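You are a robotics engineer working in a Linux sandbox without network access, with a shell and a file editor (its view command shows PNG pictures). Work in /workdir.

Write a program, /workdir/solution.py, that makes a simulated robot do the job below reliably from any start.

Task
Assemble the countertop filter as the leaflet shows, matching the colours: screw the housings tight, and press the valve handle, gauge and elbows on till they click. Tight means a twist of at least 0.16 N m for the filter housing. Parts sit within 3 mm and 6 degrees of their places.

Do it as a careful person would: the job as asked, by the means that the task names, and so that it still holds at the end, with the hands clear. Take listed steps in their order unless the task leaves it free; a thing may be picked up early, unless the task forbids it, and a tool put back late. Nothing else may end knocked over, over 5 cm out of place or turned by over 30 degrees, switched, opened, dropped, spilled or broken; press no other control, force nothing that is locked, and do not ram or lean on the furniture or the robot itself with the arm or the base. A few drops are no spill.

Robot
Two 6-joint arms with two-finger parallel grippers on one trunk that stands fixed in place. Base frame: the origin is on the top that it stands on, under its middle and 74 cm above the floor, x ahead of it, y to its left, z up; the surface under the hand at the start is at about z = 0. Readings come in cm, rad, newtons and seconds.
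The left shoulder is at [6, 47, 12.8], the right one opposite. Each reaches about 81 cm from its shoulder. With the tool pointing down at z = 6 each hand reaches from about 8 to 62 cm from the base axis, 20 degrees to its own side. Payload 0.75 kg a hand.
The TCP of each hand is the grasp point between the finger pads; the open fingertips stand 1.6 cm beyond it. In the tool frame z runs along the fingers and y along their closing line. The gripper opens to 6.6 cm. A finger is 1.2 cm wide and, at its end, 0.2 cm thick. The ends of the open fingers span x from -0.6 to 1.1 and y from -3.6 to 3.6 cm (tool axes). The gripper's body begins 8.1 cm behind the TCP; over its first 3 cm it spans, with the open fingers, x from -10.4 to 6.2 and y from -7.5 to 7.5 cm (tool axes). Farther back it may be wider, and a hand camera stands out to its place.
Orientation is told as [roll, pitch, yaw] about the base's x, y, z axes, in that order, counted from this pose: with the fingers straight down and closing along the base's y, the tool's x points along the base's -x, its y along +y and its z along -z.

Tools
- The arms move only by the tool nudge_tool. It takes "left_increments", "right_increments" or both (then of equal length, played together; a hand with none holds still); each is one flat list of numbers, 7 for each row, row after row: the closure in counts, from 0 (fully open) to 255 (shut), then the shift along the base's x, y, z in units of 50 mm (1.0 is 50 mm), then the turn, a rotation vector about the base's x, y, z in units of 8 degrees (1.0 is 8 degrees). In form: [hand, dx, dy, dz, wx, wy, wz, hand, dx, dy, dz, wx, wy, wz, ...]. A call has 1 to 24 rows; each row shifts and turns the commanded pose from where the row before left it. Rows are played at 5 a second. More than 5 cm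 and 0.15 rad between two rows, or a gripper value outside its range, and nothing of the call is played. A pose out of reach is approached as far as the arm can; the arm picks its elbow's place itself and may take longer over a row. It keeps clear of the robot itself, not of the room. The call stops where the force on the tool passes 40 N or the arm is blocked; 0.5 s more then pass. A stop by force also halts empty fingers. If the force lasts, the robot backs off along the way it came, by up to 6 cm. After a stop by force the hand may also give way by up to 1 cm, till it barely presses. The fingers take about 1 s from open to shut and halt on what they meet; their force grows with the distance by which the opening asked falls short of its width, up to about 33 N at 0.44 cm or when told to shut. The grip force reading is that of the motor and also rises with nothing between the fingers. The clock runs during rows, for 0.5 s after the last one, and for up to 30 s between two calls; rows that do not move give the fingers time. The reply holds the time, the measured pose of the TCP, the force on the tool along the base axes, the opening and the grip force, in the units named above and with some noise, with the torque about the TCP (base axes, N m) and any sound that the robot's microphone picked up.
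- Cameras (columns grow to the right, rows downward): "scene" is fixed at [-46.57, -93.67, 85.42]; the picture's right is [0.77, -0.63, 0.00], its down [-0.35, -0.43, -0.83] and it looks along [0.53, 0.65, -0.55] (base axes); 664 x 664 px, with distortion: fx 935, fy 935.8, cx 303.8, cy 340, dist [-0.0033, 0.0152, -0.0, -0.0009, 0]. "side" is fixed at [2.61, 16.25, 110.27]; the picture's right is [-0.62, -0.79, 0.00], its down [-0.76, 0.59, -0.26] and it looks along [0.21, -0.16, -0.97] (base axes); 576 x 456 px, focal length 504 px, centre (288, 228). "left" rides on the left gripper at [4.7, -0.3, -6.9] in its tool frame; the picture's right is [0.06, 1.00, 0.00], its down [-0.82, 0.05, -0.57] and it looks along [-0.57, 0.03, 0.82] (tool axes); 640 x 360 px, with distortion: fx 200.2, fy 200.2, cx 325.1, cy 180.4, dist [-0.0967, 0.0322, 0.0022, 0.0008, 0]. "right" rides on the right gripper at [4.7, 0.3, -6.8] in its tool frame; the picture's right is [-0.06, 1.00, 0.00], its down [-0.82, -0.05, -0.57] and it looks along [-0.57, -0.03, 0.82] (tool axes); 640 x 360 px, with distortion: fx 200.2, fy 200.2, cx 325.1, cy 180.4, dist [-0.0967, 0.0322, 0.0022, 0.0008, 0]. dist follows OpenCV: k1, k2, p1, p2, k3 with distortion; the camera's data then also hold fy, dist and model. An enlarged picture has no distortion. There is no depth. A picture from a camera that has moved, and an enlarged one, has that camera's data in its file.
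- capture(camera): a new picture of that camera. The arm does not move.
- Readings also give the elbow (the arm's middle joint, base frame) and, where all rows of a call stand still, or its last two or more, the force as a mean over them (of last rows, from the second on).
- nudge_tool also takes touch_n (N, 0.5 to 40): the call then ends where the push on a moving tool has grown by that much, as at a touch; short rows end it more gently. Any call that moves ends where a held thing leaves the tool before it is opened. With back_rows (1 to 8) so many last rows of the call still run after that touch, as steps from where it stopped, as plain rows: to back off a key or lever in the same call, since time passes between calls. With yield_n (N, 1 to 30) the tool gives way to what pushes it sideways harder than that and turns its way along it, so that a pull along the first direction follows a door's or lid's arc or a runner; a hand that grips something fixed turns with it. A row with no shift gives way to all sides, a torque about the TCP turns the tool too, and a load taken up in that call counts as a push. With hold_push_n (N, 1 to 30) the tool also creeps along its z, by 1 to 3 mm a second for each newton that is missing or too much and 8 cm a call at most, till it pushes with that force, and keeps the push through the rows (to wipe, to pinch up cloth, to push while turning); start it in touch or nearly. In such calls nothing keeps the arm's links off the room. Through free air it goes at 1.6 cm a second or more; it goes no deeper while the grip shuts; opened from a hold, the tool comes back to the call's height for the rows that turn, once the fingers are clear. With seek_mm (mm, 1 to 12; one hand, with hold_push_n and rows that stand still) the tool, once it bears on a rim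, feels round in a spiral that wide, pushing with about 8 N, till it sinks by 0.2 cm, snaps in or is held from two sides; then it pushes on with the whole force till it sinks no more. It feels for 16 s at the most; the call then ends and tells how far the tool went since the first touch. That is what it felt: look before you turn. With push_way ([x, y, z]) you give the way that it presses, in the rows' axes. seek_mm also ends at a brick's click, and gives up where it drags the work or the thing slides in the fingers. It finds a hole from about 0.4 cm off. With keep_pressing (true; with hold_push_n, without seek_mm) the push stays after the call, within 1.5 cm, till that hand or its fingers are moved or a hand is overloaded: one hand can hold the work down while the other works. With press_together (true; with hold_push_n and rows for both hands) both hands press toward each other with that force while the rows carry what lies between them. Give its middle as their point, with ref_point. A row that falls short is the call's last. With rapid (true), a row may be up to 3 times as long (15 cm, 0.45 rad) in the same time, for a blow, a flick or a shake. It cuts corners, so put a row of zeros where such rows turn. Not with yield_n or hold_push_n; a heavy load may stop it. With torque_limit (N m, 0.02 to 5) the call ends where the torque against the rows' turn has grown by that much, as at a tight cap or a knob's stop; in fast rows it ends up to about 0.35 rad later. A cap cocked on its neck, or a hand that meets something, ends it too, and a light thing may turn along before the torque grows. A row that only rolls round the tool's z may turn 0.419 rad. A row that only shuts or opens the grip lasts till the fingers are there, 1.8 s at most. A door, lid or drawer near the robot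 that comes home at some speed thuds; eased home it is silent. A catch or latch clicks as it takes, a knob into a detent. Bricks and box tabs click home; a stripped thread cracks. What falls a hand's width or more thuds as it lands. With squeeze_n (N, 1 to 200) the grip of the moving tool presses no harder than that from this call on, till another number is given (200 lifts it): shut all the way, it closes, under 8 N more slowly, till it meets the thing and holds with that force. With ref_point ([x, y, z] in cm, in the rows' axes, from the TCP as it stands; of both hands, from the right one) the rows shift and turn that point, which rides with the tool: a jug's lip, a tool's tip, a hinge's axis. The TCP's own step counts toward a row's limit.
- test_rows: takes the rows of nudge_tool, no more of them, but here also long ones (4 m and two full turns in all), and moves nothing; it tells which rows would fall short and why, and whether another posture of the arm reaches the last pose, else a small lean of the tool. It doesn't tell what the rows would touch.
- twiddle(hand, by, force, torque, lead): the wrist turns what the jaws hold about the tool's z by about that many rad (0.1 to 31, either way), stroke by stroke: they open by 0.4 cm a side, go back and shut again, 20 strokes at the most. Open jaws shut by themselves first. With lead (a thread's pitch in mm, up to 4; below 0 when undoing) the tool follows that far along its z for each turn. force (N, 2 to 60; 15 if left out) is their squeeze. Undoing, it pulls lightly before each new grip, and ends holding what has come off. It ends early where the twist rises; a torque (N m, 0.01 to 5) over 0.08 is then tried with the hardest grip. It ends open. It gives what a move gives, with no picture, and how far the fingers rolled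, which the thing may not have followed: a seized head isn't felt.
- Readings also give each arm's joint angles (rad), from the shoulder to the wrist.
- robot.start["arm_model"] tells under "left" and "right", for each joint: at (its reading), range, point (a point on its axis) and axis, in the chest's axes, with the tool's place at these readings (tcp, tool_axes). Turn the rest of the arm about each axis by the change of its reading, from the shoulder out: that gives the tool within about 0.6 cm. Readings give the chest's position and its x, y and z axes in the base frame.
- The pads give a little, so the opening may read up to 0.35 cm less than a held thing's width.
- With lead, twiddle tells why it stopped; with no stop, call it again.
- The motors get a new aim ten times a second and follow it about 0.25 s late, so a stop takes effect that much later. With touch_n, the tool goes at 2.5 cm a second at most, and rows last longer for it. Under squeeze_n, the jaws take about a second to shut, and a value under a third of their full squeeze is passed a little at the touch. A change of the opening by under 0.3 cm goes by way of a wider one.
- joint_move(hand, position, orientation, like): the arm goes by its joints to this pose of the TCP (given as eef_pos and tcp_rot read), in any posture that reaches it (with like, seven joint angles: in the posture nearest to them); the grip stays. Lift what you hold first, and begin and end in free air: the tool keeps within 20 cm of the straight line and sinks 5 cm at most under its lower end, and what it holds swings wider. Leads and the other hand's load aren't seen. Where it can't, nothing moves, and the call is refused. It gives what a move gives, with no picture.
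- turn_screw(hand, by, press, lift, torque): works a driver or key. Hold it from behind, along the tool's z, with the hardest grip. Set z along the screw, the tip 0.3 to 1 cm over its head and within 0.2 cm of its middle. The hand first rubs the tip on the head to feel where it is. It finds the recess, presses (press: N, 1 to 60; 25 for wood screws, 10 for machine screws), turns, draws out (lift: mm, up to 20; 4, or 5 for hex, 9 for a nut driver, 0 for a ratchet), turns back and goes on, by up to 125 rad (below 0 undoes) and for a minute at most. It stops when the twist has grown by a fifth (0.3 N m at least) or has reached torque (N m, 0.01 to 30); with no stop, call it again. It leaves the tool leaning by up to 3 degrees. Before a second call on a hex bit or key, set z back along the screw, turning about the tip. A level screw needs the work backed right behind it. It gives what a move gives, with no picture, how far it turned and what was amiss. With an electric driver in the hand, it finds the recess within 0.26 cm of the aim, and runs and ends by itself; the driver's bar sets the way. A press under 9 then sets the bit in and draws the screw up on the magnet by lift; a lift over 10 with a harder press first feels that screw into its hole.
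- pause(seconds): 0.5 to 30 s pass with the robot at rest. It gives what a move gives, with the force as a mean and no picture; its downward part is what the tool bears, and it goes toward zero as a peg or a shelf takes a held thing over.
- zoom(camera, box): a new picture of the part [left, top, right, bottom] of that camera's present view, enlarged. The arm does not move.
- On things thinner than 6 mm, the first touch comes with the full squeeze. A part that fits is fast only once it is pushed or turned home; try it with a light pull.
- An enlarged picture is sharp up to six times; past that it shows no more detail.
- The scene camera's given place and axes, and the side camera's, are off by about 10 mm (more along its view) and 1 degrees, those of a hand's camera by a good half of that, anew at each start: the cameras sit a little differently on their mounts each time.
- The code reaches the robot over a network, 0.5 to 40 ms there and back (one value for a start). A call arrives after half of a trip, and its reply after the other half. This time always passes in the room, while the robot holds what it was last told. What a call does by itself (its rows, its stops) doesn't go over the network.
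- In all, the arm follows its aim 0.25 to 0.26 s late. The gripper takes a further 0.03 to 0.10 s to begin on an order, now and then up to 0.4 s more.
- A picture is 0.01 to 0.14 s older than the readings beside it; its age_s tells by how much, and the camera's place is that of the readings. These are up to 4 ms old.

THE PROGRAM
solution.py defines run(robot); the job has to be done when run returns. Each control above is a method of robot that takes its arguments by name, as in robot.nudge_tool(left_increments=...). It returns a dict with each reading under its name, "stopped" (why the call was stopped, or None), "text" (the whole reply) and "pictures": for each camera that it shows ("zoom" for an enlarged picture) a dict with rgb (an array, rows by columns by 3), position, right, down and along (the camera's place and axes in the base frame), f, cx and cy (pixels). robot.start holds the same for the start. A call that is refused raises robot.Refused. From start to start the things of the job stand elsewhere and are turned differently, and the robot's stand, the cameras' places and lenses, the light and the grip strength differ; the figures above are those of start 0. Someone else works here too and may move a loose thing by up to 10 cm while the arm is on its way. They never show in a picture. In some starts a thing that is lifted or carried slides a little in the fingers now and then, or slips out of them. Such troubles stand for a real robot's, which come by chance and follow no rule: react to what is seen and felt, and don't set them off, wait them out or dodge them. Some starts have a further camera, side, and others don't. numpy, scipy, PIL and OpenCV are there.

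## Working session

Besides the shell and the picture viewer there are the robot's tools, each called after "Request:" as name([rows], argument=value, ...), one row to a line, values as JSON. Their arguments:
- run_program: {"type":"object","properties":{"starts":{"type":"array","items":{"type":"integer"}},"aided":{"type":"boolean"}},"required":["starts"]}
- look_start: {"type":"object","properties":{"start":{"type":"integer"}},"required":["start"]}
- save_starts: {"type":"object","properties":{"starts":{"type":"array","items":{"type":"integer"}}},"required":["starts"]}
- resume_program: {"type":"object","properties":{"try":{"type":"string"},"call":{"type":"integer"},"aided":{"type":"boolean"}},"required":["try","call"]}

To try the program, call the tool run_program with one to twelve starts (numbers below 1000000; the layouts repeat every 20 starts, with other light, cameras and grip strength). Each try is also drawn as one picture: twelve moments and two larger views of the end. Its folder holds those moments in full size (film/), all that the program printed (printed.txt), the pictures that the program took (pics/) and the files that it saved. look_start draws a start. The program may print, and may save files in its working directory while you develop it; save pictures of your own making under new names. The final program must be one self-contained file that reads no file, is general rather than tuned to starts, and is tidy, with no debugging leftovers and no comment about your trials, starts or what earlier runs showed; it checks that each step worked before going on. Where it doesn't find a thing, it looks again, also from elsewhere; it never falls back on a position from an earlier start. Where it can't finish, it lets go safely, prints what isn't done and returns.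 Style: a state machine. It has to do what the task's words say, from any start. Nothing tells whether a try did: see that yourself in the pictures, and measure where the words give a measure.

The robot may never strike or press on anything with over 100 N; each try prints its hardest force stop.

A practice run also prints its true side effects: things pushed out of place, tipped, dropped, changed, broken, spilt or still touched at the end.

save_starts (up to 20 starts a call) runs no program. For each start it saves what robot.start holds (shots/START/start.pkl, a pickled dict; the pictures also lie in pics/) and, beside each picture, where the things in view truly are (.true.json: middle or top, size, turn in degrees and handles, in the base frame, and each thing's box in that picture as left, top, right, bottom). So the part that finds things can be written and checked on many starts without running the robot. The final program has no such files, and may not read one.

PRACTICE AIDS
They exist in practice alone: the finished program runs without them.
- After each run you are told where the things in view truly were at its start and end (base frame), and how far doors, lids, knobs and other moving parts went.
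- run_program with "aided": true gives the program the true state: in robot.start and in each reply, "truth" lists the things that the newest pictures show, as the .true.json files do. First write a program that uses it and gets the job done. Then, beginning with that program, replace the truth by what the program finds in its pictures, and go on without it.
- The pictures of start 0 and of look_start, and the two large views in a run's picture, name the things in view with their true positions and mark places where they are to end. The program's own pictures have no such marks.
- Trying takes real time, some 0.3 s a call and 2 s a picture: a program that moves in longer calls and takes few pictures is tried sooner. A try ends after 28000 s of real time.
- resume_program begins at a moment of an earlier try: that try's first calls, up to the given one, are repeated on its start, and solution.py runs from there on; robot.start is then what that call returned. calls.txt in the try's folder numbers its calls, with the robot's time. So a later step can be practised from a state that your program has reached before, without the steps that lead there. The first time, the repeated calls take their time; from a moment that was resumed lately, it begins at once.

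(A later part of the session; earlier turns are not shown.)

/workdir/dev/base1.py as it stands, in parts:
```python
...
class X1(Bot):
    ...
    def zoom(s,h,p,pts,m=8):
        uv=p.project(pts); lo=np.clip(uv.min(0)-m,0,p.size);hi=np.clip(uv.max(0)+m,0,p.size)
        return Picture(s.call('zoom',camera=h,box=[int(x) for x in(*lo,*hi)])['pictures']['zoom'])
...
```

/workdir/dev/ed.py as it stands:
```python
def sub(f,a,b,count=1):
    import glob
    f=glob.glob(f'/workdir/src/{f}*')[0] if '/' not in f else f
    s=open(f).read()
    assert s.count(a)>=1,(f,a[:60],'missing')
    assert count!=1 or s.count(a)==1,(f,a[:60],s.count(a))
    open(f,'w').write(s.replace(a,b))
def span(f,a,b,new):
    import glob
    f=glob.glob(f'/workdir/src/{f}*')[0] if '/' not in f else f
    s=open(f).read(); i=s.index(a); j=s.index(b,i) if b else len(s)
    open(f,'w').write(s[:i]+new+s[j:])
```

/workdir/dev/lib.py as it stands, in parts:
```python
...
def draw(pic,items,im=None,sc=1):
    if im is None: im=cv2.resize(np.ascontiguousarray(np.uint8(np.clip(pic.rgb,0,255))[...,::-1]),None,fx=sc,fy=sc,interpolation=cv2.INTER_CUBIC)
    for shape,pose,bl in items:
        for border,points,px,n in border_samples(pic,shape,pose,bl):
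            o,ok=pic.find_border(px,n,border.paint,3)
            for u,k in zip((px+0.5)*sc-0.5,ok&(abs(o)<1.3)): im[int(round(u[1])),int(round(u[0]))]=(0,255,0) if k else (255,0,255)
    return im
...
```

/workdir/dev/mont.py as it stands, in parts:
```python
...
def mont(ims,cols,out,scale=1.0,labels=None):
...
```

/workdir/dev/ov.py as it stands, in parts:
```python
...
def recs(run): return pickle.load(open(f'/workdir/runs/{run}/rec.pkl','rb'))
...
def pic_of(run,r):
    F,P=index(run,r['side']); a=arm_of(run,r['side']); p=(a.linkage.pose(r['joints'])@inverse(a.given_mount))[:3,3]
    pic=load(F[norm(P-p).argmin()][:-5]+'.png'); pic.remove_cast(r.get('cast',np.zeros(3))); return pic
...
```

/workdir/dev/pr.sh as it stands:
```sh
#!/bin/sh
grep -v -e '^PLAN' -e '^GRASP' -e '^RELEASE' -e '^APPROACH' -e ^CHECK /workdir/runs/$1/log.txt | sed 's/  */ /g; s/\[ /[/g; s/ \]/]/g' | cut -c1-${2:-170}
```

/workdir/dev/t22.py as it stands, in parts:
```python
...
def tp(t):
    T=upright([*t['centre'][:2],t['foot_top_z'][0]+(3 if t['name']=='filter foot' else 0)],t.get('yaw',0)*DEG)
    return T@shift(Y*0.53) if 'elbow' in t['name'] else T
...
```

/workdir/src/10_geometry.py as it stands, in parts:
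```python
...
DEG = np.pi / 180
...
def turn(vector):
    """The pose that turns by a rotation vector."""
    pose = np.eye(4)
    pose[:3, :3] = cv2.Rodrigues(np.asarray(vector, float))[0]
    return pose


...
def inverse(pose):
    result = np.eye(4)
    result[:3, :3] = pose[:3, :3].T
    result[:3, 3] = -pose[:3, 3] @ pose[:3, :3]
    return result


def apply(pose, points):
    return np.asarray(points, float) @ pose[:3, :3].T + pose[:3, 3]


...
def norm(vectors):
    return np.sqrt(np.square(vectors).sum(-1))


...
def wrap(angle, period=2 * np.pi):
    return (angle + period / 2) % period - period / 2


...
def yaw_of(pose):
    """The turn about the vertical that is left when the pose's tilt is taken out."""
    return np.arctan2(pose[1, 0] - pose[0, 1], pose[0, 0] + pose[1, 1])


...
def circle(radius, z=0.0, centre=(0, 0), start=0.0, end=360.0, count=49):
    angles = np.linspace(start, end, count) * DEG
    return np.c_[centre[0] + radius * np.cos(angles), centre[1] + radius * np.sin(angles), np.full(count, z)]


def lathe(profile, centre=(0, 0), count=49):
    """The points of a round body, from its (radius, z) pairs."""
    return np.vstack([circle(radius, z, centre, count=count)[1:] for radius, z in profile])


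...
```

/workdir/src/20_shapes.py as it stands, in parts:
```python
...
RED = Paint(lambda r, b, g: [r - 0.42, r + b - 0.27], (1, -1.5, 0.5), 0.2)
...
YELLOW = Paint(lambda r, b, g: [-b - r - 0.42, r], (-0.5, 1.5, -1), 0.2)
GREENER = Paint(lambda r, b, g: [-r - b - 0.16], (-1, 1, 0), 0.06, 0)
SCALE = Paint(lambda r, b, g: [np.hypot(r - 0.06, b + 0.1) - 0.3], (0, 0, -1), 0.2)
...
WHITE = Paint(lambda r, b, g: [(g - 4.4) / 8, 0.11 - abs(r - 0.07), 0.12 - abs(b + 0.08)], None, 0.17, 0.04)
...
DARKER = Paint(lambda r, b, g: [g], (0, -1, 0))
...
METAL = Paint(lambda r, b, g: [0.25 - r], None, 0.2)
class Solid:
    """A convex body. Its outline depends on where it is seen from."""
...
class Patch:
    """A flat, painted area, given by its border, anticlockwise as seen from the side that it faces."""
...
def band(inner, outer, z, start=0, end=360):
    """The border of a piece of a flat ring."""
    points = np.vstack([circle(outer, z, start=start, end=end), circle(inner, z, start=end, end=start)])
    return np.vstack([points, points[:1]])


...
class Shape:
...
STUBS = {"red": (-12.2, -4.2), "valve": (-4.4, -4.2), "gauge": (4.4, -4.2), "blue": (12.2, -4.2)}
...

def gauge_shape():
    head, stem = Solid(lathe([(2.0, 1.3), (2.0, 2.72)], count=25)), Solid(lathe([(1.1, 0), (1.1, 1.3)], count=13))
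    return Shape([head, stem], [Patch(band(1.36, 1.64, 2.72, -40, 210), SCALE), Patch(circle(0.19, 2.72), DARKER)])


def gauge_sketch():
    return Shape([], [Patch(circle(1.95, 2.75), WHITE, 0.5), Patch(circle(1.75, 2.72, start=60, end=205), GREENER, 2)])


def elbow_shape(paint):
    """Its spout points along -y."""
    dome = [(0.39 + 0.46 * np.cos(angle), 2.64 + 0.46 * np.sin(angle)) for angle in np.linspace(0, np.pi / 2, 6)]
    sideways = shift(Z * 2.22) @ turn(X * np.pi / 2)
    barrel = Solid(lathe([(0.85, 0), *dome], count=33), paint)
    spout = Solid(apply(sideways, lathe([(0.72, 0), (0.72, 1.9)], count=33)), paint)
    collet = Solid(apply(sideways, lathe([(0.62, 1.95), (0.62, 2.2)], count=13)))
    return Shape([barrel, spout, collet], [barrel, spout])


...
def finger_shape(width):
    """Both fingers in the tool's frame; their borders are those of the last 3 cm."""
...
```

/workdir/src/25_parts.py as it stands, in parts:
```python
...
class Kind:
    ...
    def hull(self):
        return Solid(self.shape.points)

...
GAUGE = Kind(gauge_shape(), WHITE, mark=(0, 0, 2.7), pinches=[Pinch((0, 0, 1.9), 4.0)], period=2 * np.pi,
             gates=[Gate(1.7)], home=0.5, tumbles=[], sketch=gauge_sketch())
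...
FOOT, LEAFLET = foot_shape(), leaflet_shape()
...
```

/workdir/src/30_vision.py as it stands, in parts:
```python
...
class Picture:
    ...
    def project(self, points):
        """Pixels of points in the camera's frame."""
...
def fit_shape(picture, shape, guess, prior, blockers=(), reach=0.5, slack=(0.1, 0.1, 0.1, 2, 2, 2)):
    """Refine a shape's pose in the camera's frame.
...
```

View /workdir/v/a.png

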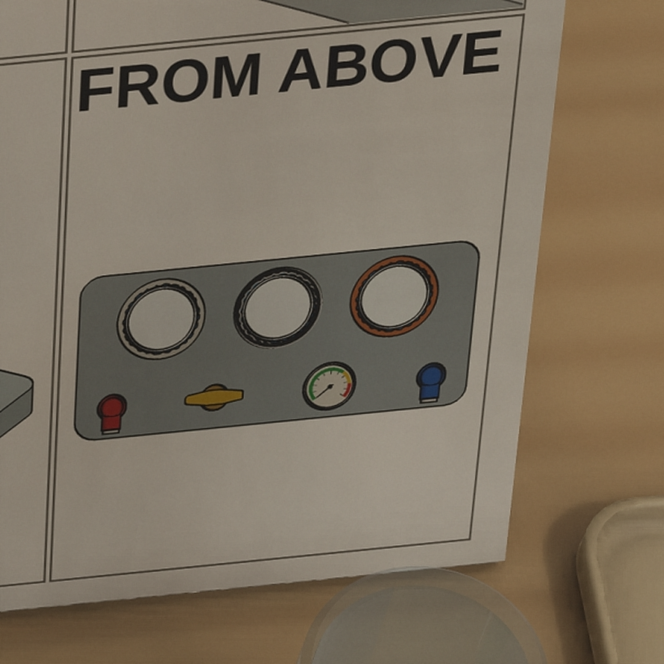

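```bash
cd /workdir/dev; cat > t25.py <<'E'
from t22 import *
F=sorted(glob.glob('/workdir/runs/004*/pics/*zoom.png')); im=cv2.imread(F[7])
# plate's edge lines -> corners
def L(p,q): return np.cross([*p,1],[*q,1])
top=L((100,276),(462,241)); bot=L((92,440),(450,405.5)); le=L((81,297),(75,422)); ri=L((479,258),(467,388))
C=[np.cross(a,b) for a,b in((top,le),(top,ri),(bot,ri),(bot,le))]; C=np.float32([c[:2]/c[2] for c in C])
H=cv2.getPerspectiveTransform(np.float32([(-15,6.8),(15,6.8),(15,-6.8),(-15,-6.8)]),C)
g=np.linspace(-2.3,2.3,500); P=np.stack(np.meshgrid(g,-g),-1)
def marks(a):
    for ang in range(0,360,10):
        d=np.array([np.cos(ang*DEG),-np.sin(ang*DEG)]); cv2.line(a,tuple(np.int32(250+d*185).tolist()),tuple(np.int32(250+d*(240 if ang%30==0 else 200)).tolist()),(255,0,255),1)
    return a
ims=[marks(cv2.remap(im,cv2.perspectiveTransform(np.float32(P+STUBS['gauge']),H),None,cv2.INTER_CUBIC))]
for run,n in(('023_start1',409),('023_start1',416)):
    r=min(recs(run),key=lambda r:abs(r['n']-n)); p=pic_of(run,r); T=inverse(r['camera'])@r['part']@turn(Z*10*DEG)
    ims.append(marks(cv2.remap(np.ascontiguousarray(p.raw[...,::-1]),np.float32(p.project(apply(T,np.dstack([P,np.full((500,500),2.72)])))),None,cv2.INTER_CUBIC)))
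mont(ims,3,'/workdir/v/a.png')
E
python3 t25.py
```

```text
(no output)
```

View /workdir/v/a.png

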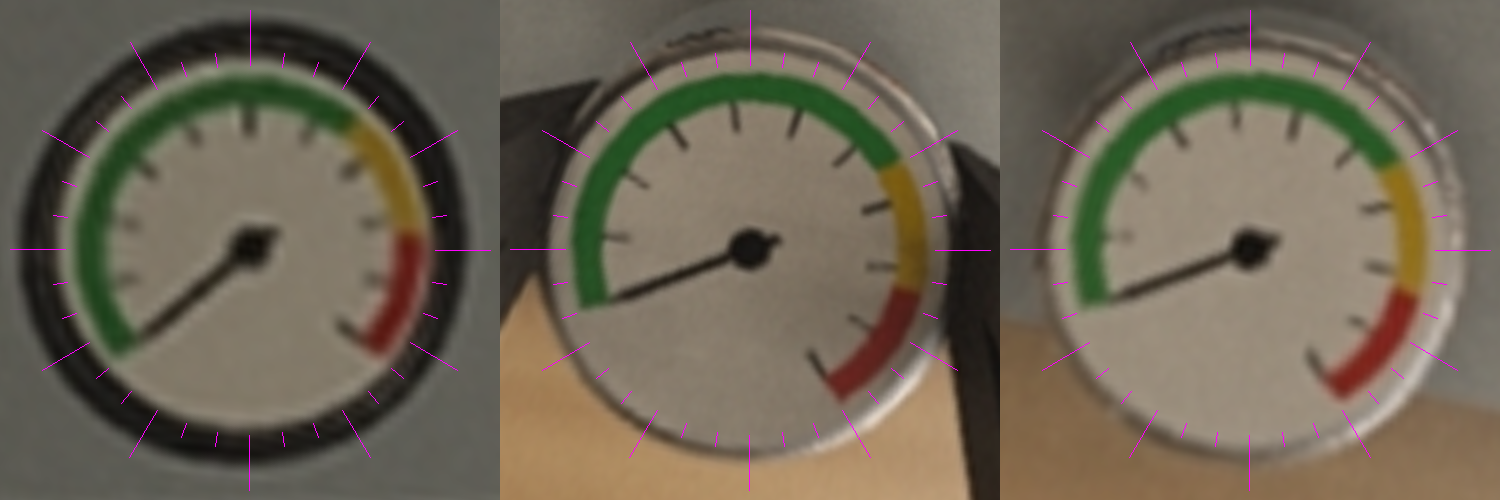

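```bash
cd /workdir/dev && python3 - <<'E'
from ed import *
span('20','def gauge_shape','def elbow_shape','''def gauge_shape():
    head, stem = Solid(lathe([(2.0, 1.3), (2.0, 2.72)]), METAL, 0.3), Solid(lathe([(1.1, 0), (1.1, 1.3)], count=25), BRASS, 0.5)
    scale = [Patch(band(1.36, 1.64, 2.72, *span), paint) for span, paint in (((-40, 220), SCALE), ((-40, 5), RED), ((5, 50), YELLOW))]
    socket = Patch(circle(0.65)[::-1], DARKER, 0.5)
    return Shape([head, stem], [head, stem, *scale, Patch(circle(0.19, 2.72), DARKER), socket])


def gauge_sketch():
    return Shape([], [Patch(circle(1.95, 2.75), WHITE, 0.5), Patch(circle(1.75, 2.72, start=60, end=210), GREENER, 2)])


''')
sub('20','''GREENER =''','''BRASS = replace(YELLOW, lead=None, leeway=0.3)
GREENER =''')
sub('20','''    """Its spout points along -y."""''','''    """Its spout points along -y. Its glossy sides mirror the table, so they may look far from their paint."""''')
sub('20','*dome], count=33), paint)','*dome], count=33), replace(paint, step=0.13, leeway=0.5))')
sub('20','count=33)), paint)','count=33)), replace(paint, step=0.15, leeway=0.3))')
E
cat > t26.py <<'E'
from t22 import *
kinds=sys.argv[1].split(','); 
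for run in sys.argv[2:]:
  out={}
  for r in recs(run):
    if not any(k in r['kind'] for k in kinds): continue
    p=pic_of(run,r); c=inverse(r['camera']); k=NAMES[r['kind']]
    bl=[(s,r['mount']) for s in finger_shape(r['width']).solids]+[(s,c@T) for kk,T in r['placed'] for s in NAMES[kk].screens]+[(s,c@r['foot']) for s in FOOT.solids]
    g=c@r['part']@turn(Z*(-10*DEG if k is GAUGE and run<'024' else 0))
    f=fit_shape(p,k.shape,g,g,bl,0.25,[0.1]*3+[0.4]*3); T=r['camera']@f.pose; s=f"{f.share:.2f}"
    if r['what'] in('sight','check'):
        F=[tp(t) for t in r['truth'] if t['name']=='filter foot'][0]
        P=min([inverse(F)@tp(t) for t in r['truth'] if t['name']==r['kind']],key=lambda T:norm(T[:2,3]-r['place']))
        E=inverse(r['foot'])@T; out.setdefault((r['kind'],r['what']),[]).append(np.r_[f.share,(E-P)[:3,3],wrap(yaw_of(E)-yaw_of(P))/DEG])
    else: out.setdefault((r['kind'],r['what']),[]).append([f.share,T[2,3]])
  for k,v in out.items(): v=np.array(v); print(run,*k,len(v),'min',v[:,0].min().round(2),v.mean(0).round(2))
E
python3 t26.py gauge,elbow 023_start1 023_start2 023_start8
```

```text
023_start1 pressure gauge part 7 min 0.89 [0.91 0.03]
023_start1 pressure gauge held 2 min 0.93 [0.93 3.32]
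023_start1 pressure gauge sight 7 min 0.88 [ 0.89 -0.01  0.01  0.03  0.84]
023_start1 pressure gauge check 1 min 0.89 [ 0.89 -0.06 -0.   -0.09  0.12]
023_start1 red elbow part 4 min 0.83 [ 0.85 -0.2 ]
023_start1 red elbow held 1 min 0.84 [0.84 3.6 ]
023_start1 red elbow sight 4 min 0.72 [ 0.76  0.   -0.08 -0.06  0.4 ]
023_start1 red elbow check 1 min 0.87 [ 0.87 -0.07 -0.05 -0.2  -0.05]
023_start1 blue elbow part 19 min 0.73 [ 0.81 -0.4 ]
023_start1 blue elbow held 5 min 0.0 [0.62 0.34]
023_start2 pressure gauge part 7 min 0.9 [ 0.93 -0.11]
023_start2 pressure gauge held 2 min 0.9 [0.93 3.32]
023_start2 pressure gauge sight 7 min 0.9 [ 0.91  0.07  0.02 -0.01  0.55]
023_start2 pressure gauge check 1 min 0.88 [ 0.88  0.02  0.03 -0.07  0.54]
023_start2 red elbow part 8 min 0.84 [ 0.93 -0.12]
023_start2 red elbow held 2 min 0.83 [0.86 3.5 ]
023_start2 red elbow sight 17 min 0.69 [0.79 0.07 0.01 0.18 0.46]
023_start2 red elbow check 1 min 0.89 [ 0.89  0.   -0.1   0.01  0.1 ]
023_start2 blue elbow part 4 min 0.79 [ 0.8  -0.15]
023_start2 blue elbow held 1 min 0.78 [0.78 3.64]
023_start2 blue elbow sight 6 min 0.63 [0.68 0.11 0.21 0.08 0.53]
023_start2 blue elbow check 1 min 0.83 [0.83 0.01 0.42 0.24 0.38]
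023_start8 pressure gauge part 8 min 0.8 [ 0.86 -0.02]
023_start8 pressure gauge held 2 min 0.78 [0.85 3.4 ]
023_start8 pressure gauge sight 8 min 0.89 [ 0.9   0.03 -0.01  0.01  0.14]
023_start8 pressure gauge check 1 min 0.92 [ 0.92  0.06 -0.02 -0.09  0.17]
023_start8 blue elbow part 3 min 0.93 [0.96 0.28]
023_start8 blue elbow held 1 min 0.96 [0.96 3.74]
023_start8 blue elbow sight 8 min 0.9 [ 0.94 -0.08  0.   -0.08  1.53]
023_start8 blue elbow check 1 min 0.9 [ 0.9  -0.09  0.   -0.15  0.83]
023_start8 red elbow part 8 min 0.87 [0.92 0.08]
023_start8 red elbow held 2 min 0.86 [0.88 3.53]
023_start8 red elbow sight 6 min 0.7 [ 0.73 -0.06  0.16  0.03  0.  ]
023_start8 red elbow check 1 min 0.88 [ 0.88  0.05  0.09 -0.46 -0.92]
```

```bash
cd /workdir/dev && dev=1; ./pr.sh 023_start2 | sed -n '/INSERT blue/,$p' | cut -c1-140; cat > t27.py <<'E'
from t22 import *
ims=[]
for a in sys.argv[1:]:
    if 'start' in a: run=a; R=recs(run); continue
    r=min(R,key=lambda r:abs(r['n']-int(a))); p=pic_of(run,r); c=inverse(r['camera']); k=NAMES[r['kind']]
    bl=[(s,r['mount']) for s in finger_shape(r['width']).solids]+[(s,c@T) for kk,T in r['placed'] for s in NAMES[kk].screens]
    g=c@r['part']; b2=bl+[(s,c@r['foot']) for s in FOOT.solids]
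    f=fit_shape(p,k.shape,g,g,b2,0.25,[0.1]*3+[0.4]*3); p.rgb=p.rgb*1.0
    im=draw(p,[(k.shape,f.pose,b2),(FOOT,c@r['foot'],bl+[(s,f.pose) for s in k.screens])],sc=3); m=p.project(apply(f.pose,k.hull.middle))
    ims.append(cv2.getRectSubPix(im,(500,420),tuple(map(float,3*m))))
mont(ims,3,'/workdir/v/a.png')
E
python3 t27.py 023_start2 651 657 667 023_start8 505 511 518
```

```text
INSERT blue elbow call 649 t 1059 real 1772
 652 sight [-0.13 0.06 4.81] tilt[-0.4 -1.1] yaw -0.5 sh 0.81 foot 0.96/180 d 0.024 Fz -1 TRUE [-0.23 -0.05 4.8] yaw -1.0
 654 sight [-0.06 0.26 3.03] tilt[-0.8 -1.7] yaw -0.1 sh 0.89 foot 0.96/169 d 0.025 Fz 2 TRUE [-0.15 0.06 3.] yaw 0.0
 656 sight [0.08 -0.04 2.17] tilt[-0.2 -0.4] yaw -0.3 sh 0.84 foot 0.93/156 d 0.023 Fz 0 TRUE [-0.01 -0.23 2.1] yaw -1.0
 658 sight [0.07 -0.03 2.25] tilt[-0.3 -0.4] yaw -0.3 sh 0.84 foot 0.92/156 d 0.023 Fz -2 TRUE [-0.02 -0.13 2.2] yaw -1.0
 660 sight [-0.03 0.05 2.25] tilt[-0.1 -0.7] yaw -0.3 sh 0.87 foot 0.93/158 d 0.023 Fz 2 TRUE [-0.12 -0.14 2.2] yaw -1.0
 662 sight [0. 0.1 0.59] tilt[-0.5 -0.9] yaw -0.0 sh 0.89 foot 0.90/123 d 0.025 Fz 5 TRUE [-0.03 -0.03 0.6] yaw -1.0
PRESS blue elbow call 662 t 1072 real 1799
 ! 663 None snap ['heard: snap']
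 twist 0.01 F [-1.5 1.1 0.1] turned 0.0 fast True
 667 seated [-0. 0.07 0.19] tilt[0. 0.3] yaw -0.7 sh 0.93 foot 0.93/180 pad [-0.05 0.14 6.83] TRUE [-0.02 -0.13 0.5] yaw -1.0
FINISH blue elbow call 667 t 1078 real 1810
The filter is assembled.
```

View /workdir/v/a.png

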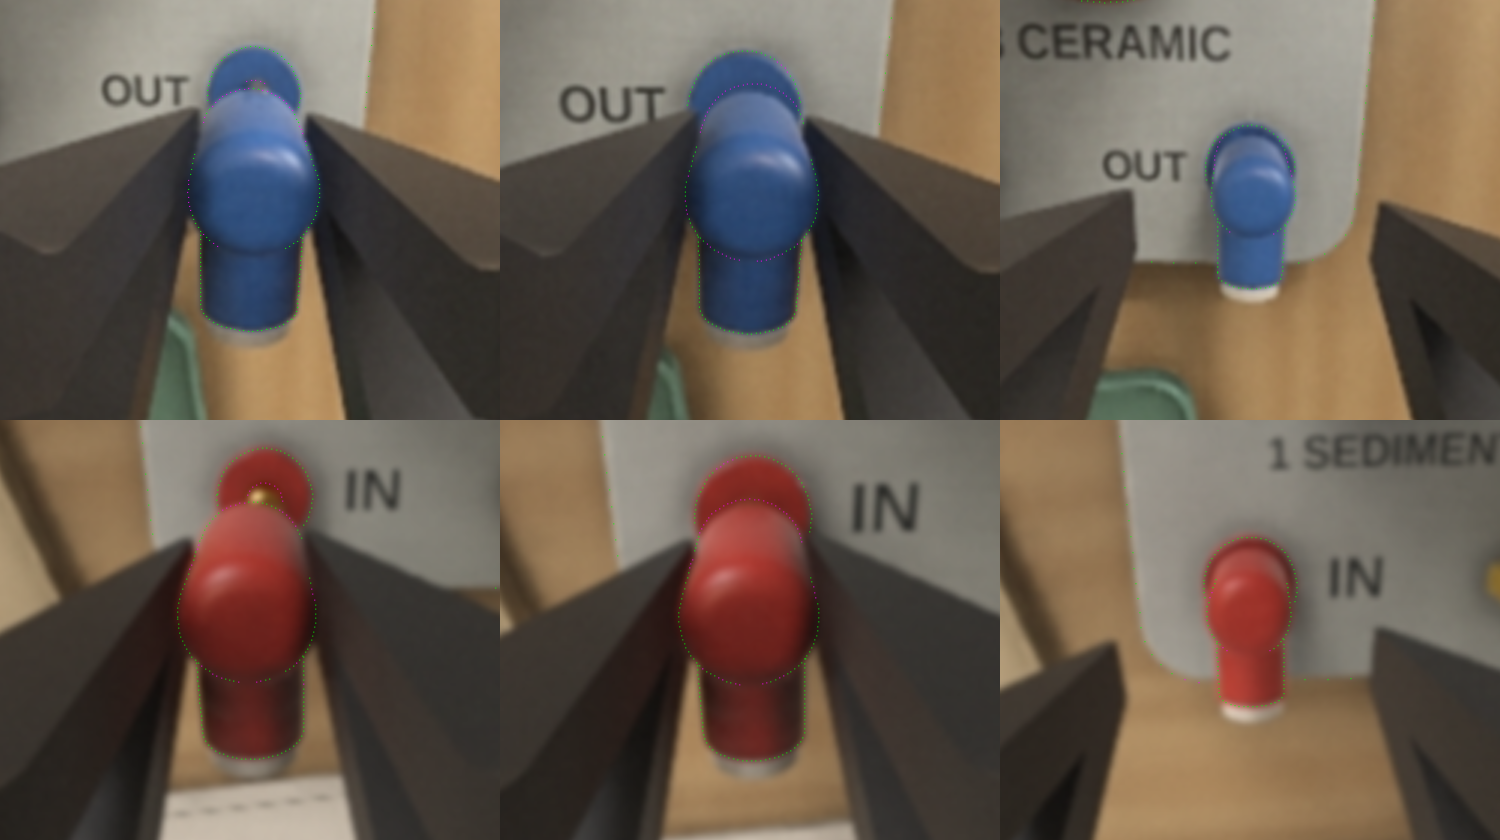

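```bash
cd /workdir && wc -l src/* dev/*.py dev/*.sh && cat src/00_head.py src/10_geometry.py src/20_shapes.py src/25_parts.py
```

```text
    12 src/00_head.py
    99 src/10_geometry.py
   237 src/20_shapes.py
   122 src/25_parts.py
   169 src/30_vision.py
    47 src/40_kinematics.py
   238 src/50_arm.py
   119 src/60_room.py
   218 src/70_search.py
   154 src/80_plan.py
   413 src/90_machine.py
    10 dev/a1.py
    38 dev/base0.py
   105 dev/base1.py
    12 dev/c1.py
    14 dev/e_fric.py
   112 dev/e_log.py
    10 dev/e_survey.py
    16 dev/e_x.py
    12 dev/ed.py
     7 dev/g1.py
    35 dev/g2.py
    38 dev/g3.py
    29 dev/g4.py
    21 dev/g5.py
    19 dev/g6.py
    61 dev/geo.py
    17 dev/lib.py
    15 dev/mont.py
     9 dev/mv.py
    30 dev/off.py
    24 dev/ov.py
     9 dev/p1.py
    11 dev/sl.py
     8 dev/t1.py
    25 dev/t10.py
    15 dev/t11.py
    16 dev/t12.py
    14 dev/t13.py
    36 dev/t14.py
     8 dev/t15.py
    16 dev/t2.py
     8 dev/t20.py
    21 dev/t21.py
    21 dev/t22.py
    10 dev/t23.py
     8 dev/t24.py
    17 dev/t25.py
    16 dev/t26.py
    11 dev/t27.py
     9 dev/t3.py
    22 dev/t4.py
     8 dev/t5.py
    27 dev/t6.py
    10 dev/t7.py
    12 dev/t8.py
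    10 dev/t9.py
    18 dev/tab.py
     3 dev/build.sh
     2 dev/pr.sh
  2853 total
"""Assemble the countertop filter."""
import itertools
from dataclasses import dataclass, field, replace
from enum import Enum, auto
from functools import cached_property, lru_cache, partial

import cv2
import numpy as np
from scipy.optimize import least_squares
from scipy.spatial import ConvexHull
from scipy.spatial.transform import Rotation


# ---------------------------------------------------------------------------
# Geometry. Lengths are in cm, angles in rad, poses are 4 x 4 matrices.
# ---------------------------------------------------------------------------

DEG = np.pi / 180
X, Y, Z = np.eye(3)


def turn(vector):
    """The pose that turns by a rotation vector."""
    pose = np.eye(4)
    pose[:3, :3] = cv2.Rodrigues(np.asarray(vector, float))[0]
    return pose


def shift(vector):
    pose = np.eye(4)
    pose[:3, 3] = vector
    return pose


def turn_about(point, vector):
    return shift(point) @ turn(vector) @ shift(-np.asarray(point))


def inverse(pose):
    result = np.eye(4)
    result[:3, :3] = pose[:3, :3].T
    result[:3, 3] = -pose[:3, 3] @ pose[:3, :3]
    return result


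def apply(pose, points):
    return np.asarray(points, float) @ pose[:3, :3].T + pose[:3, 3]


def rotation_vector(pose):
    return Rotation.from_matrix(pose[:3, :3]).as_rotvec()


def norm(vectors):
    return np.sqrt(np.square(vectors).sum(-1))


def unit(vectors):
    return vectors / (norm(vectors)[..., None] + 1e-12)


def wrap(angle, period=2 * np.pi):
    return (angle + period / 2) % period - period / 2


def swing(start, end):
    """The shortest rotation vector from one unit vector to another."""
    axis = np.cross(start, end)
    return unit(axis) * np.arctan2(norm(axis), start @ end)


def tilt_of(pose):
    return np.arccos(np.clip(pose[2, 2], -1, 1))


def stands(pose):
    return tilt_of(pose) < 30 * DEG


def yaw_of(pose):
    """The turn about the vertical that is left when the pose's tilt is taken out."""
    return np.arctan2(pose[1, 0] - pose[0, 1], pose[0, 0] + pose[1, 1])


def upright(place, yaw=0.0):
    return shift(place) @ turn(Z * yaw)


def level(pose):
    return upright(pose[:3, 3], yaw_of(pose))


def blend(start, end, share):
    """A pose on the straight way from one pose to another."""
    return (shift(share * (end[:3, 3] - start[:3, 3]))
            @ turn_about(start[:3, 3], share * rotation_vector(end @ inverse(start))) @ start)


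def circle(radius, z=0.0, centre=(0, 0), start=0.0, end=360.0, count=49):
    angles = np.linspace(start, end, count) * DEG
    return np.c_[centre[0] + radius * np.cos(angles), centre[1] + radius * np.sin(angles), np.full(count, z)]


def lathe(profile, centre=(0, 0), count=49):
    """The points of a round body, from its (radius, z) pairs."""
    return np.vstack([circle(radius, z, centre, count=count)[1:] for radius, z in profile])


def box(xs, ys, zs):
    return np.array(list(itertools.product(xs, ys, zs)), float)


# ---------------------------------------------------------------------------
# What the things look like
# ---------------------------------------------------------------------------

@dataclass(frozen=True)
class Paint:
    """A colour and the step in log(R), log(G), log(B) that marks its border.

    `bounds` takes log(R/G), log(B/G) and log(G), and gives values that are all above zero for this colour.
    """
    bounds: object
    lead: tuple = None
    step: float = 0.15
    leeway: float = 0.12

    def covers(self, logs, strict=False):
        green = logs[..., 1]
        margin = np.minimum.reduce(self.bounds(logs[..., 0] - green, logs[..., 2] - green, green))
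        return margin > (0 if strict else -self.leeway)

    def contrast(self, inside, outside):
        change = inside - outside
        return (norm(change) if self.lead is None else change @ np.float32(self.lead)) / self.step


RED = Paint(lambda r, b, g: [r - 0.42, r + b - 0.27], (1, -1.5, 0.5), 0.2)
BLUE = Paint(lambda r, b, g: [b - 0.16, b - r - 0.3], (-0.5, -0.5, 1), 0.2)
PALE_SKY = Paint(lambda r, b, g: [b, b - r - 0.05], (-0.6, 0, 1), 0.06, 0.08)
ORANGE = Paint(lambda r, b, g: [r - 0.42, -b - 0.3, 0.27 - abs(r + b)], (1, -1, 0), 0.12)
YELLOW = Paint(lambda r, b, g: [-b - r - 0.42, r], (-0.5, 1.5, -1), 0.2)
BRASS = replace(YELLOW, lead=None, leeway=0.3)
GREENER = Paint(lambda r, b, g: [-r - b - 0.16], (-1, 1, 0), 0.06, 0)
SCALE = Paint(lambda r, b, g: [np.hypot(r - 0.06, b + 0.1) - 0.3], (0, 0, -1), 0.2)
BLACK = Paint(lambda r, b, g: [(4.25 - g) / 6, 0.15 - abs(r - 0.05), 0.17 - abs(b + 0.05)], (0, -1, 0), 0.22, 0.06)
WHITE = Paint(lambda r, b, g: [(g - 4.4) / 8, 0.11 - abs(r - 0.07), 0.12 - abs(b + 0.08)], None, 0.17, 0.04)
CREAM = Paint(WHITE.bounds, (1, 0, 0), 0.08, 0.06)
GREY = Paint(lambda r, b, g: [(g - 4.0) / 8, 0.1 - abs(r), 0.11 - abs(b + 0.04)], (-1, 0, 1), 0.15, 0.05)
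GLASS = Paint(lambda r, b, g: [g], None, 0.04)
DARKER = Paint(lambda r, b, g: [g], (0, -1, 0))
SHADE = Paint(lambda r, b, g: [g], None, 0.1)
METAL = Paint(lambda r, b, g: [0.25 - r], None, 0.2)


class Solid:
    """A convex body. Its outline depends on where it is seen from."""

    def __init__(self, points, paint=None, weight=1.0):
        self.points, self.paint, self.weight = np.asarray(points, float), paint, weight

    @cached_property
    def planes(self):
        """The faces, without those that are nearly parallel to a larger one."""
        hull = ConvexHull(self.points)
        corners = self.points[hull.simplices]
        areas = norm(np.cross(corners[:, 1] - corners[:, 0], corners[:, 2] - corners[:, 0]))
        kept = np.empty((0, 4))
        for plane in hull.equations[np.argsort(-areas)]:
            if (kept[:, :3] @ plane[:3] < 0.97).all():
                kept = np.vstack([kept, plane])
        return kept

    @cached_property
    def middle(self):
        return (self.points.min(0) + self.points.max(0)) / 2

    @cached_property
    def radius(self):
        return norm(self.points - self.middle).max()

    def outline(self, pose):
        """Starts and ends of the border's pieces, with the paint on their left in the picture."""
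        seen = apply(pose, self.points)
        points, seen = self.points[seen[:, 2] > 0.5], seen[seen[:, 2] > 0.5]
        if len(points) < 3:
            return points[:0], points[:0]
        order = cv2.convexHull(np.float32(1000 * seen[:, :2] / seen[:, 2:]), clockwise=True, returnPoints=False).ravel()
        return points[order], points[np.roll(order, -1)]

    def hides(self, pose, seen, margin, reach=1.0):
        """Which of the lines of sight, followed to `reach` times their length, pass through the body."""
        normals = self.planes[:, :3] @ pose[:3, :3].T
        room = margin - self.planes[:, 3] + normals @ pose[:3, 3]
        rate = seen @ normals.T
        crossing = room / np.where(abs(rate) < 1e-9, 1e-9, rate)
        enter = np.where(rate < 0, crossing, 0).max(1)
        leave = np.where(rate >= 0, crossing, reach).min(1)
        return np.maximum(enter, 0) < np.minimum(leave, reach)

    def gap(self, points):
        """A lower bound of the points' distances from the body, below zero inside it."""
        return (points @ self.planes[:, :3].T + self.planes[:, 3]).max(-1)


class Patch:
    """A flat, painted area, given by its border, anticlockwise as seen from the side that it faces."""

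    def __init__(self, points, paint, weight=1.0):
        self.points, self.paint, self.weight = np.asarray(points, float), paint, weight
        self.facing = np.cross(self.points[:-1], self.points[1:]).sum(0)

    def outline(self, pose):
        count = len(self.points) - 1 if (inverse(pose)[:3, 3] - self.points[0]) @ self.facing > 0 else 0
        return self.points[:count], self.points[1:count + 1]


def band(inner, outer, z, start=0, end=360):
    """The border of a piece of a flat ring."""
    points = np.vstack([circle(outer, z, start=start, end=end), circle(inner, z, start=end, end=start)])
    return np.vstack([points, points[:1]])


class Bore:
    """A round hole along z through which the background shows."""

    def __init__(self, radius, bottom, top, paint, weight=1.0):
        self.rim, self.ends, self.paint, self.weight = circle(radius)[::-1], (bottom, top), paint, weight

    def outline(self, pose):
        starts, ends = self.rim[:-1].copy(), self.rim[1:].copy()
        wall_shows = ((inverse(pose)[:3, 3] - starts) * starts).sum(1) < 0
        starts[:, 2] = ends[:, 2] = np.where(wall_shows, *self.ends)
        return starts, ends


@dataclass
class Shape:
    solids: list
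    borders: list

    @cached_property
    def points(self):
        return np.vstack([solid.points for solid in self.solids])


PLATE_TOP = 3.0
SOCKETS = {"sediment": (-8.8, 2.8), "carbon": (0.0, 2.8), "ceramic": (8.8, 2.8)}
STUBS = {"red": (-12.2, -4.2), "valve": (-4.4, -4.2), "gauge": (4.4, -4.2), "blue": (12.2, -4.2)}


def foot_shape():
    """Its origin is the middle of the plate's top; x runs from IN to OUT, y from the stubs to the sockets."""
    corners = [(x * 13.37, y * 5.17) for x in (-1, 1) for y in (-1, 1)]
    plate = Solid(np.vstack([lathe([(1.63, -2.35), (1.63, -0.15), (1.48, 0)], at, 25) for at in corners]), GREY, 0.4)
    rings = [Patch(circle(3.3, 0, SOCKETS[name], count=97), paint)
             for name, paint in (("sediment", CREAM), ("carbon", DARKER), ("ceramic", ORANGE))]
    discs = [Solid(lathe([(1.1, 0), (1.1, 0.44), (1.04, 0.5)], STUBS[name]), paint)
             for name, paint in (("red", RED), ("valve", YELLOW), ("blue", BLUE))]
    discs.append(Solid(lathe([(1.1, 0), (1.1, 0.44), (1.04, 0.5)], STUBS["gauge"]), DARKER, 0.3))
    pins = [Solid(lathe([(radius, 0.5), (radius, top - 0.1), (radius - 0.1, top)], STUBS[name], 25), YELLOW, 0.5)
            for name, radius, top in (("red", 0.4, 1.8), ("gauge", 0.55, 1.7), ("blue", 0.4, 1.8))]
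    blade = Solid(box((-0.5, 0.5), (-0.2, 0.2), (0.5, 1.5)) + [*STUBS["valve"], 0])
    necks = [Solid(lathe([(2.33, 0), (2.33, 1.2)], at), METAL, 0.6) for at in SOCKETS.values()]
    mouths = [Patch(circle(1.95, 1.2, at), SHADE, 0.4) for at in SOCKETS.values()]
    spigots = [Solid(lathe([(0.65, 0), (0.65, 2.4)], at, 25)) for at in SOCKETS.values()]
    return Shape([*discs, *pins, blade, *necks, *spigots], [plate, *rings, *discs, *pins, *necks, *mouths])


def leaflet_shape():
    """Its origin is the middle of the lower edge; it leans back toward +x."""
    sheet = [(0, 21, 0), (0, -21, 0), (13.9, -21, 26.3), (13.9, 21, 26.3), (0, 21, 0)]
    return Shape([Solid([*sheet, (19.3, -21, 0), (19.3, 21, 0)])], [Patch(sheet, WHITE)])


def cartridge_shape(paint):
    solids = [Solid(lathe([(radius, bottom), (radius, top)]), paint, weight)
              for radius, bottom, top, weight in ((1.8, 0, 0.5, 1.5), (1.74, 0.5, 7.7, 0.6), (1.8, 7.7, 8.2, 1))]
    return Shape(solids, [*solids, Patch(circle(1.8, 8.2), SHADE, 0.5), Patch(circle(0.9, 8.2), SHADE, 0.5)])


def housing_shape():
    collar = Solid(lathe([(2.87, 0), (2.87, 1.6)]), PALE_SKY)
    tube = Solid(lathe([(2.7, 1.6), (2.7, 9.05)]), GLASS, 0.5)
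    body = Solid(lathe([(2.87, 0), (2.87, 1.6), (2.7, 9.3)], count=25), GLASS)
    return Shape([body], [collar, Bore(2.39, 0, 1.6, PALE_SKY), tube, Patch(circle(2.42, 9.0), GLASS, 0.2)])


def housing_sketch():
    return Shape([], [Patch(band(2.38, 2.88, 1.6), PALE_SKY), Solid(lathe([(2.7, 0), (2.7, 9.1)]), GLASS, 0.2)])


def handle_shape():
    body = Solid(np.vstack([box((-x, x), (-y, y), [z]) for z, cut in ((0, 0.08), (0.08, 0), (1.52, 0), (1.6, 0.08))
                            for x, y in ((0.54, 0.6 - cut), (2.12 - cut, 0.345 - cut), (2.2 - cut, 0.265 - cut))]), YELLOW)
    slot = Patch([(x * 0.6, y * 0.3, 0) for x, y in ((-1, -1), (-1, 1), (1, 1), (1, -1), (-1, -1))], DARKER)
    return Shape([body], [body, slot])


def gauge_shape():
    head, stem = Solid(lathe([(2.0, 1.3), (2.0, 2.72)]), METAL, 0.3), Solid(lathe([(1.1, 0), (1.1, 1.3)], count=25), BRASS, 0.5)
    scale = [Patch(band(1.36, 1.64, 2.72, *span), paint) for span, paint in (((-40, 220), SCALE), ((-40, 5), RED), ((5, 50), YELLOW))]
    socket = Patch(circle(0.65)[::-1], DARKER, 0.5)
    return Shape([head, stem], [head, stem, *scale, Patch(circle(0.19, 2.72), DARKER), socket])


def gauge_sketch():
    return Shape([], [Patch(circle(1.95, 2.75), WHITE, 0.5), Patch(circle(1.75, 2.72, start=60, end=210), GREENER, 2)])


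def elbow_shape(paint):
    """Its spout points along -y. Its glossy sides mirror the table, so they may look far from their paint."""
    dome = [(0.39 + 0.46 * np.cos(angle), 2.64 + 0.46 * np.sin(angle)) for angle in np.linspace(0, np.pi / 2, 6)]
    sideways = shift(Z * 2.22) @ turn(X * np.pi / 2)
    barrel = Solid(lathe([(0.85, 0), *dome], count=33), replace(paint, step=0.13, leeway=0.5))
    spout = Solid(apply(sideways, lathe([(0.72, 0), (0.72, 1.9)], count=33)), replace(paint, step=0.15, leeway=0.3))
    collet = Solid(apply(sideways, lathe([(0.62, 1.95), (0.62, 2.2)], count=13)))
    return Shape([barrel, spout, collet], [barrel, spout])


@lru_cache(maxsize=64)
def finger_shape(width):
    """Both fingers in the tool's frame; their borders are those of the last 3 cm."""
    def section(side, z, xs, ys):
        return box(xs, [side * (width / 2 + 0.06 + y) for y in ys], [z])

    tips, roots = [], []
    for side in (-1, 1):
        middle = section(side, -1.4, (-1.67, 1.41), (0.41, 1.62))
        tips.append(Solid(np.vstack([section(side, 1.6, (-0.38, 0.78), (0, 0.35)), middle]), BLACK))
        roots.append(Solid(np.vstack([middle, section(side, -3.4, (-2.6, 2.1), (0.6, 2.7)),
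                                      section(side, -5.3, (-3.2, 3.1), (0.7, 3.1)), section(side, -7.7, (-2.3, 2.3), (0.7, 3.1))])))
    return Shape(tips + roots, tips)


@lru_cache(maxsize=64)
def hand_points(width):
    """Points all over the fingers, the gripper's body and its cameras, in the tool's frame."""
    def spread(low, high):
        return np.linspace(low, high, int(np.ceil((high - low) / 1.9)) + 1)

    points = [np.linspace(near, far, 4) for solid in finger_shape(width).solids
              for near, far in zip(solid.points, solid.points[4:])]
    points += [(one + other) / 2 for start in (0, 1) for one, other in zip(points[start::4], points[start + 2::4])]
    for extents in (((-2.2, 2.2), (-7.5, 7.5), (-9.6, -7.7)), ((4.3, 6.4), (-1.9, 1.9), (-8.5, -6.6)),
                    ((-10.4, -2.9), (-2.8, 2.8), (-14.2, -10.5)), ((-2.8, 2.8), (-2.8, 2.8), (-15, -13.2))):
        points.append(box(*(spread(*extent) for extent in extents)))
    return np.unique(np.vstack(points).round(2), axis=0)


# ---------------------------------------------------------------------------
# The parts and the steps of the leaflet
# ---------------------------------------------------------------------------

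@dataclass(frozen=True)
class Pinch:
    """Where the pads can meet a part. Without a closing line, any line across the part's axis will do."""
    point: tuple
    width: float
    line: tuple = None
    effort: float = 0.0

    @property
    def opening(self):
        return min(self.width + 2, FULL_WIDTH)


@dataclass(frozen=True)
class Gate:
    """A height over the plate at which a part's underside must be within `play` of its seat's axis."""
    height: float
    play: float = 0.06


@dataclass(eq=False)
class Kind:
    """`mark` is a point that shows the paint, and `period` the turn after which the part is the same again.

    `home` is the height of its underside over the plate when it sits, and `tumbles` are the turns that lead
    to the other ways in which it can lie. A `sketch` stands in for borders too fine to be seen from afar.
    """
    shape: Shape
    paint: Paint
    mark: tuple
    pinches: list
    period: float
    gates: list
    home: float
    tumbles: list
    clear_share: float = 0.75
    sketch: Shape = None

    @cached_property
    def hull(self):
        return Solid(self.shape.points)

    @cached_property
    def screens(self):
        """The bodies that hide what is behind it."""
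        return [solid for solid in self.shape.solids if solid.paint is not GLASS] or self.shape.borders[:1]

    def from_afar(self, pose):
        return self.sketch if self.sketch and stands(pose) else self.shape

    def top(self, pose):
        return apply(pose, self.shape.points)[:, 2].max()

    def bottom(self, pose):
        return apply(pose, self.shape.points)[:, 2].min()

    def resting(self, attitude, place=(0, 0, 0)):
        """The pose with which it lies, so turned, on a point of a level surface."""
        return shift(place - np.r_[apply(attitude, self.hull.middle)[:2], self.bottom(attitude)]) @ attitude


def cartridge(paint):
    return Kind(cartridge_shape(paint), paint, mark=(0, 0, 5.0), pinches=[Pinch((0, 0, 6.1), 3.5)], period=0,
                gates=[Gate(2.4, 0.08)], home=0, tumbles=[X * np.pi / 2])


def elbow(paint):
    return Kind(elbow_shape(paint), paint, mark=(0, 0, 2.0), period=2 * np.pi,
                pinches=[Pinch((0, 0, 1.6), 1.7, (1, 0, 0)), Pinch((0, -0.68, 2.05), 3.05, (0, 1, 0), 1.0)],
                gates=[Gate(1.8)], home=0.5, tumbles=[Y * np.pi / 2, -Y * np.pi / 2])


HOUSING = Kind(housing_shape(), PALE_SKY, mark=(0, 2.7, 1.4), pinches=[Pinch((0, 0, 7.0), 5.4)], period=0,
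               gates=[Gate(8.2, 0.3), Gate(1.2)], home=0, tumbles=[X * np.pi / 2, X * np.pi],
               clear_share=0.6, sketch=housing_sketch())
HANDLE = Kind(handle_shape(), YELLOW, mark=(0, 0, 0.8), period=np.pi,
              pinches=[Pinch((0, 0, 0.85), 1.2, (0, 1, 0)), Pinch((0, 0, 0.85), 4.4, (1, 0, 0), 0.3)],
              gates=[Gate(1.5)], home=0.5, tumbles=[X * np.pi / 2, X * np.pi])
GAUGE = Kind(gauge_shape(), WHITE, mark=(0, 0, 2.7), pinches=[Pinch((0, 0, 1.9), 4.0)], period=2 * np.pi,
             gates=[Gate(1.7)], home=0.5, tumbles=[], sketch=gauge_sketch())
CARTRIDGES = {"sediment": cartridge(WHITE), "carbon": cartridge(BLACK), "ceramic": cartridge(ORANGE)}
ELBOWS = {"red": elbow(RED), "blue": elbow(BLUE)}
PLAINEST_FIRST = [CARTRIDGES["ceramic"], *ELBOWS.values(), HANDLE, CARTRIDGES["carbon"], HOUSING, CARTRIDGES["sediment"], GAUGE]
FOOT, LEAFLET = foot_shape(), leaflet_shape()
PLATE = FOOT.borders[0]
THREAD_LENGTH, THREAD_PITCH = 0.9, 0.3


@dataclass(eq=False)
class Part:
    """A loose part; while it is lost, its pose is only the place at which to begin looking."""
    kind: Kind
    pose: np.ndarray = None
    lost: bool = True


@dataclass(eq=False)
class Job:
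    """A seat on the foot; it is done once its part is on it, fast and checked."""
    step: int
    name: str
    kind: Kind
    place: tuple
    done: bool = False
    setbacks: int = 0

    def seat(self, height):
        return shift([*self.place, height])


def list_jobs():
    return [*(Job(2, f"{name} cartridge", kind, SOCKETS[name]) for name, kind in CARTRIDGES.items()),
            *(Job(3, f"housing of the {name} cartridge", HOUSING, place) for name, place in SOCKETS.items()),
            Job(4, "valve handle", HANDLE, STUBS["valve"]),
            Job(5, "gauge", GAUGE, STUBS["gauge"]),
            *(Job(6, f"{name} elbow", kind, STUBS[name]) for name, kind in ELBOWS.items())]
```

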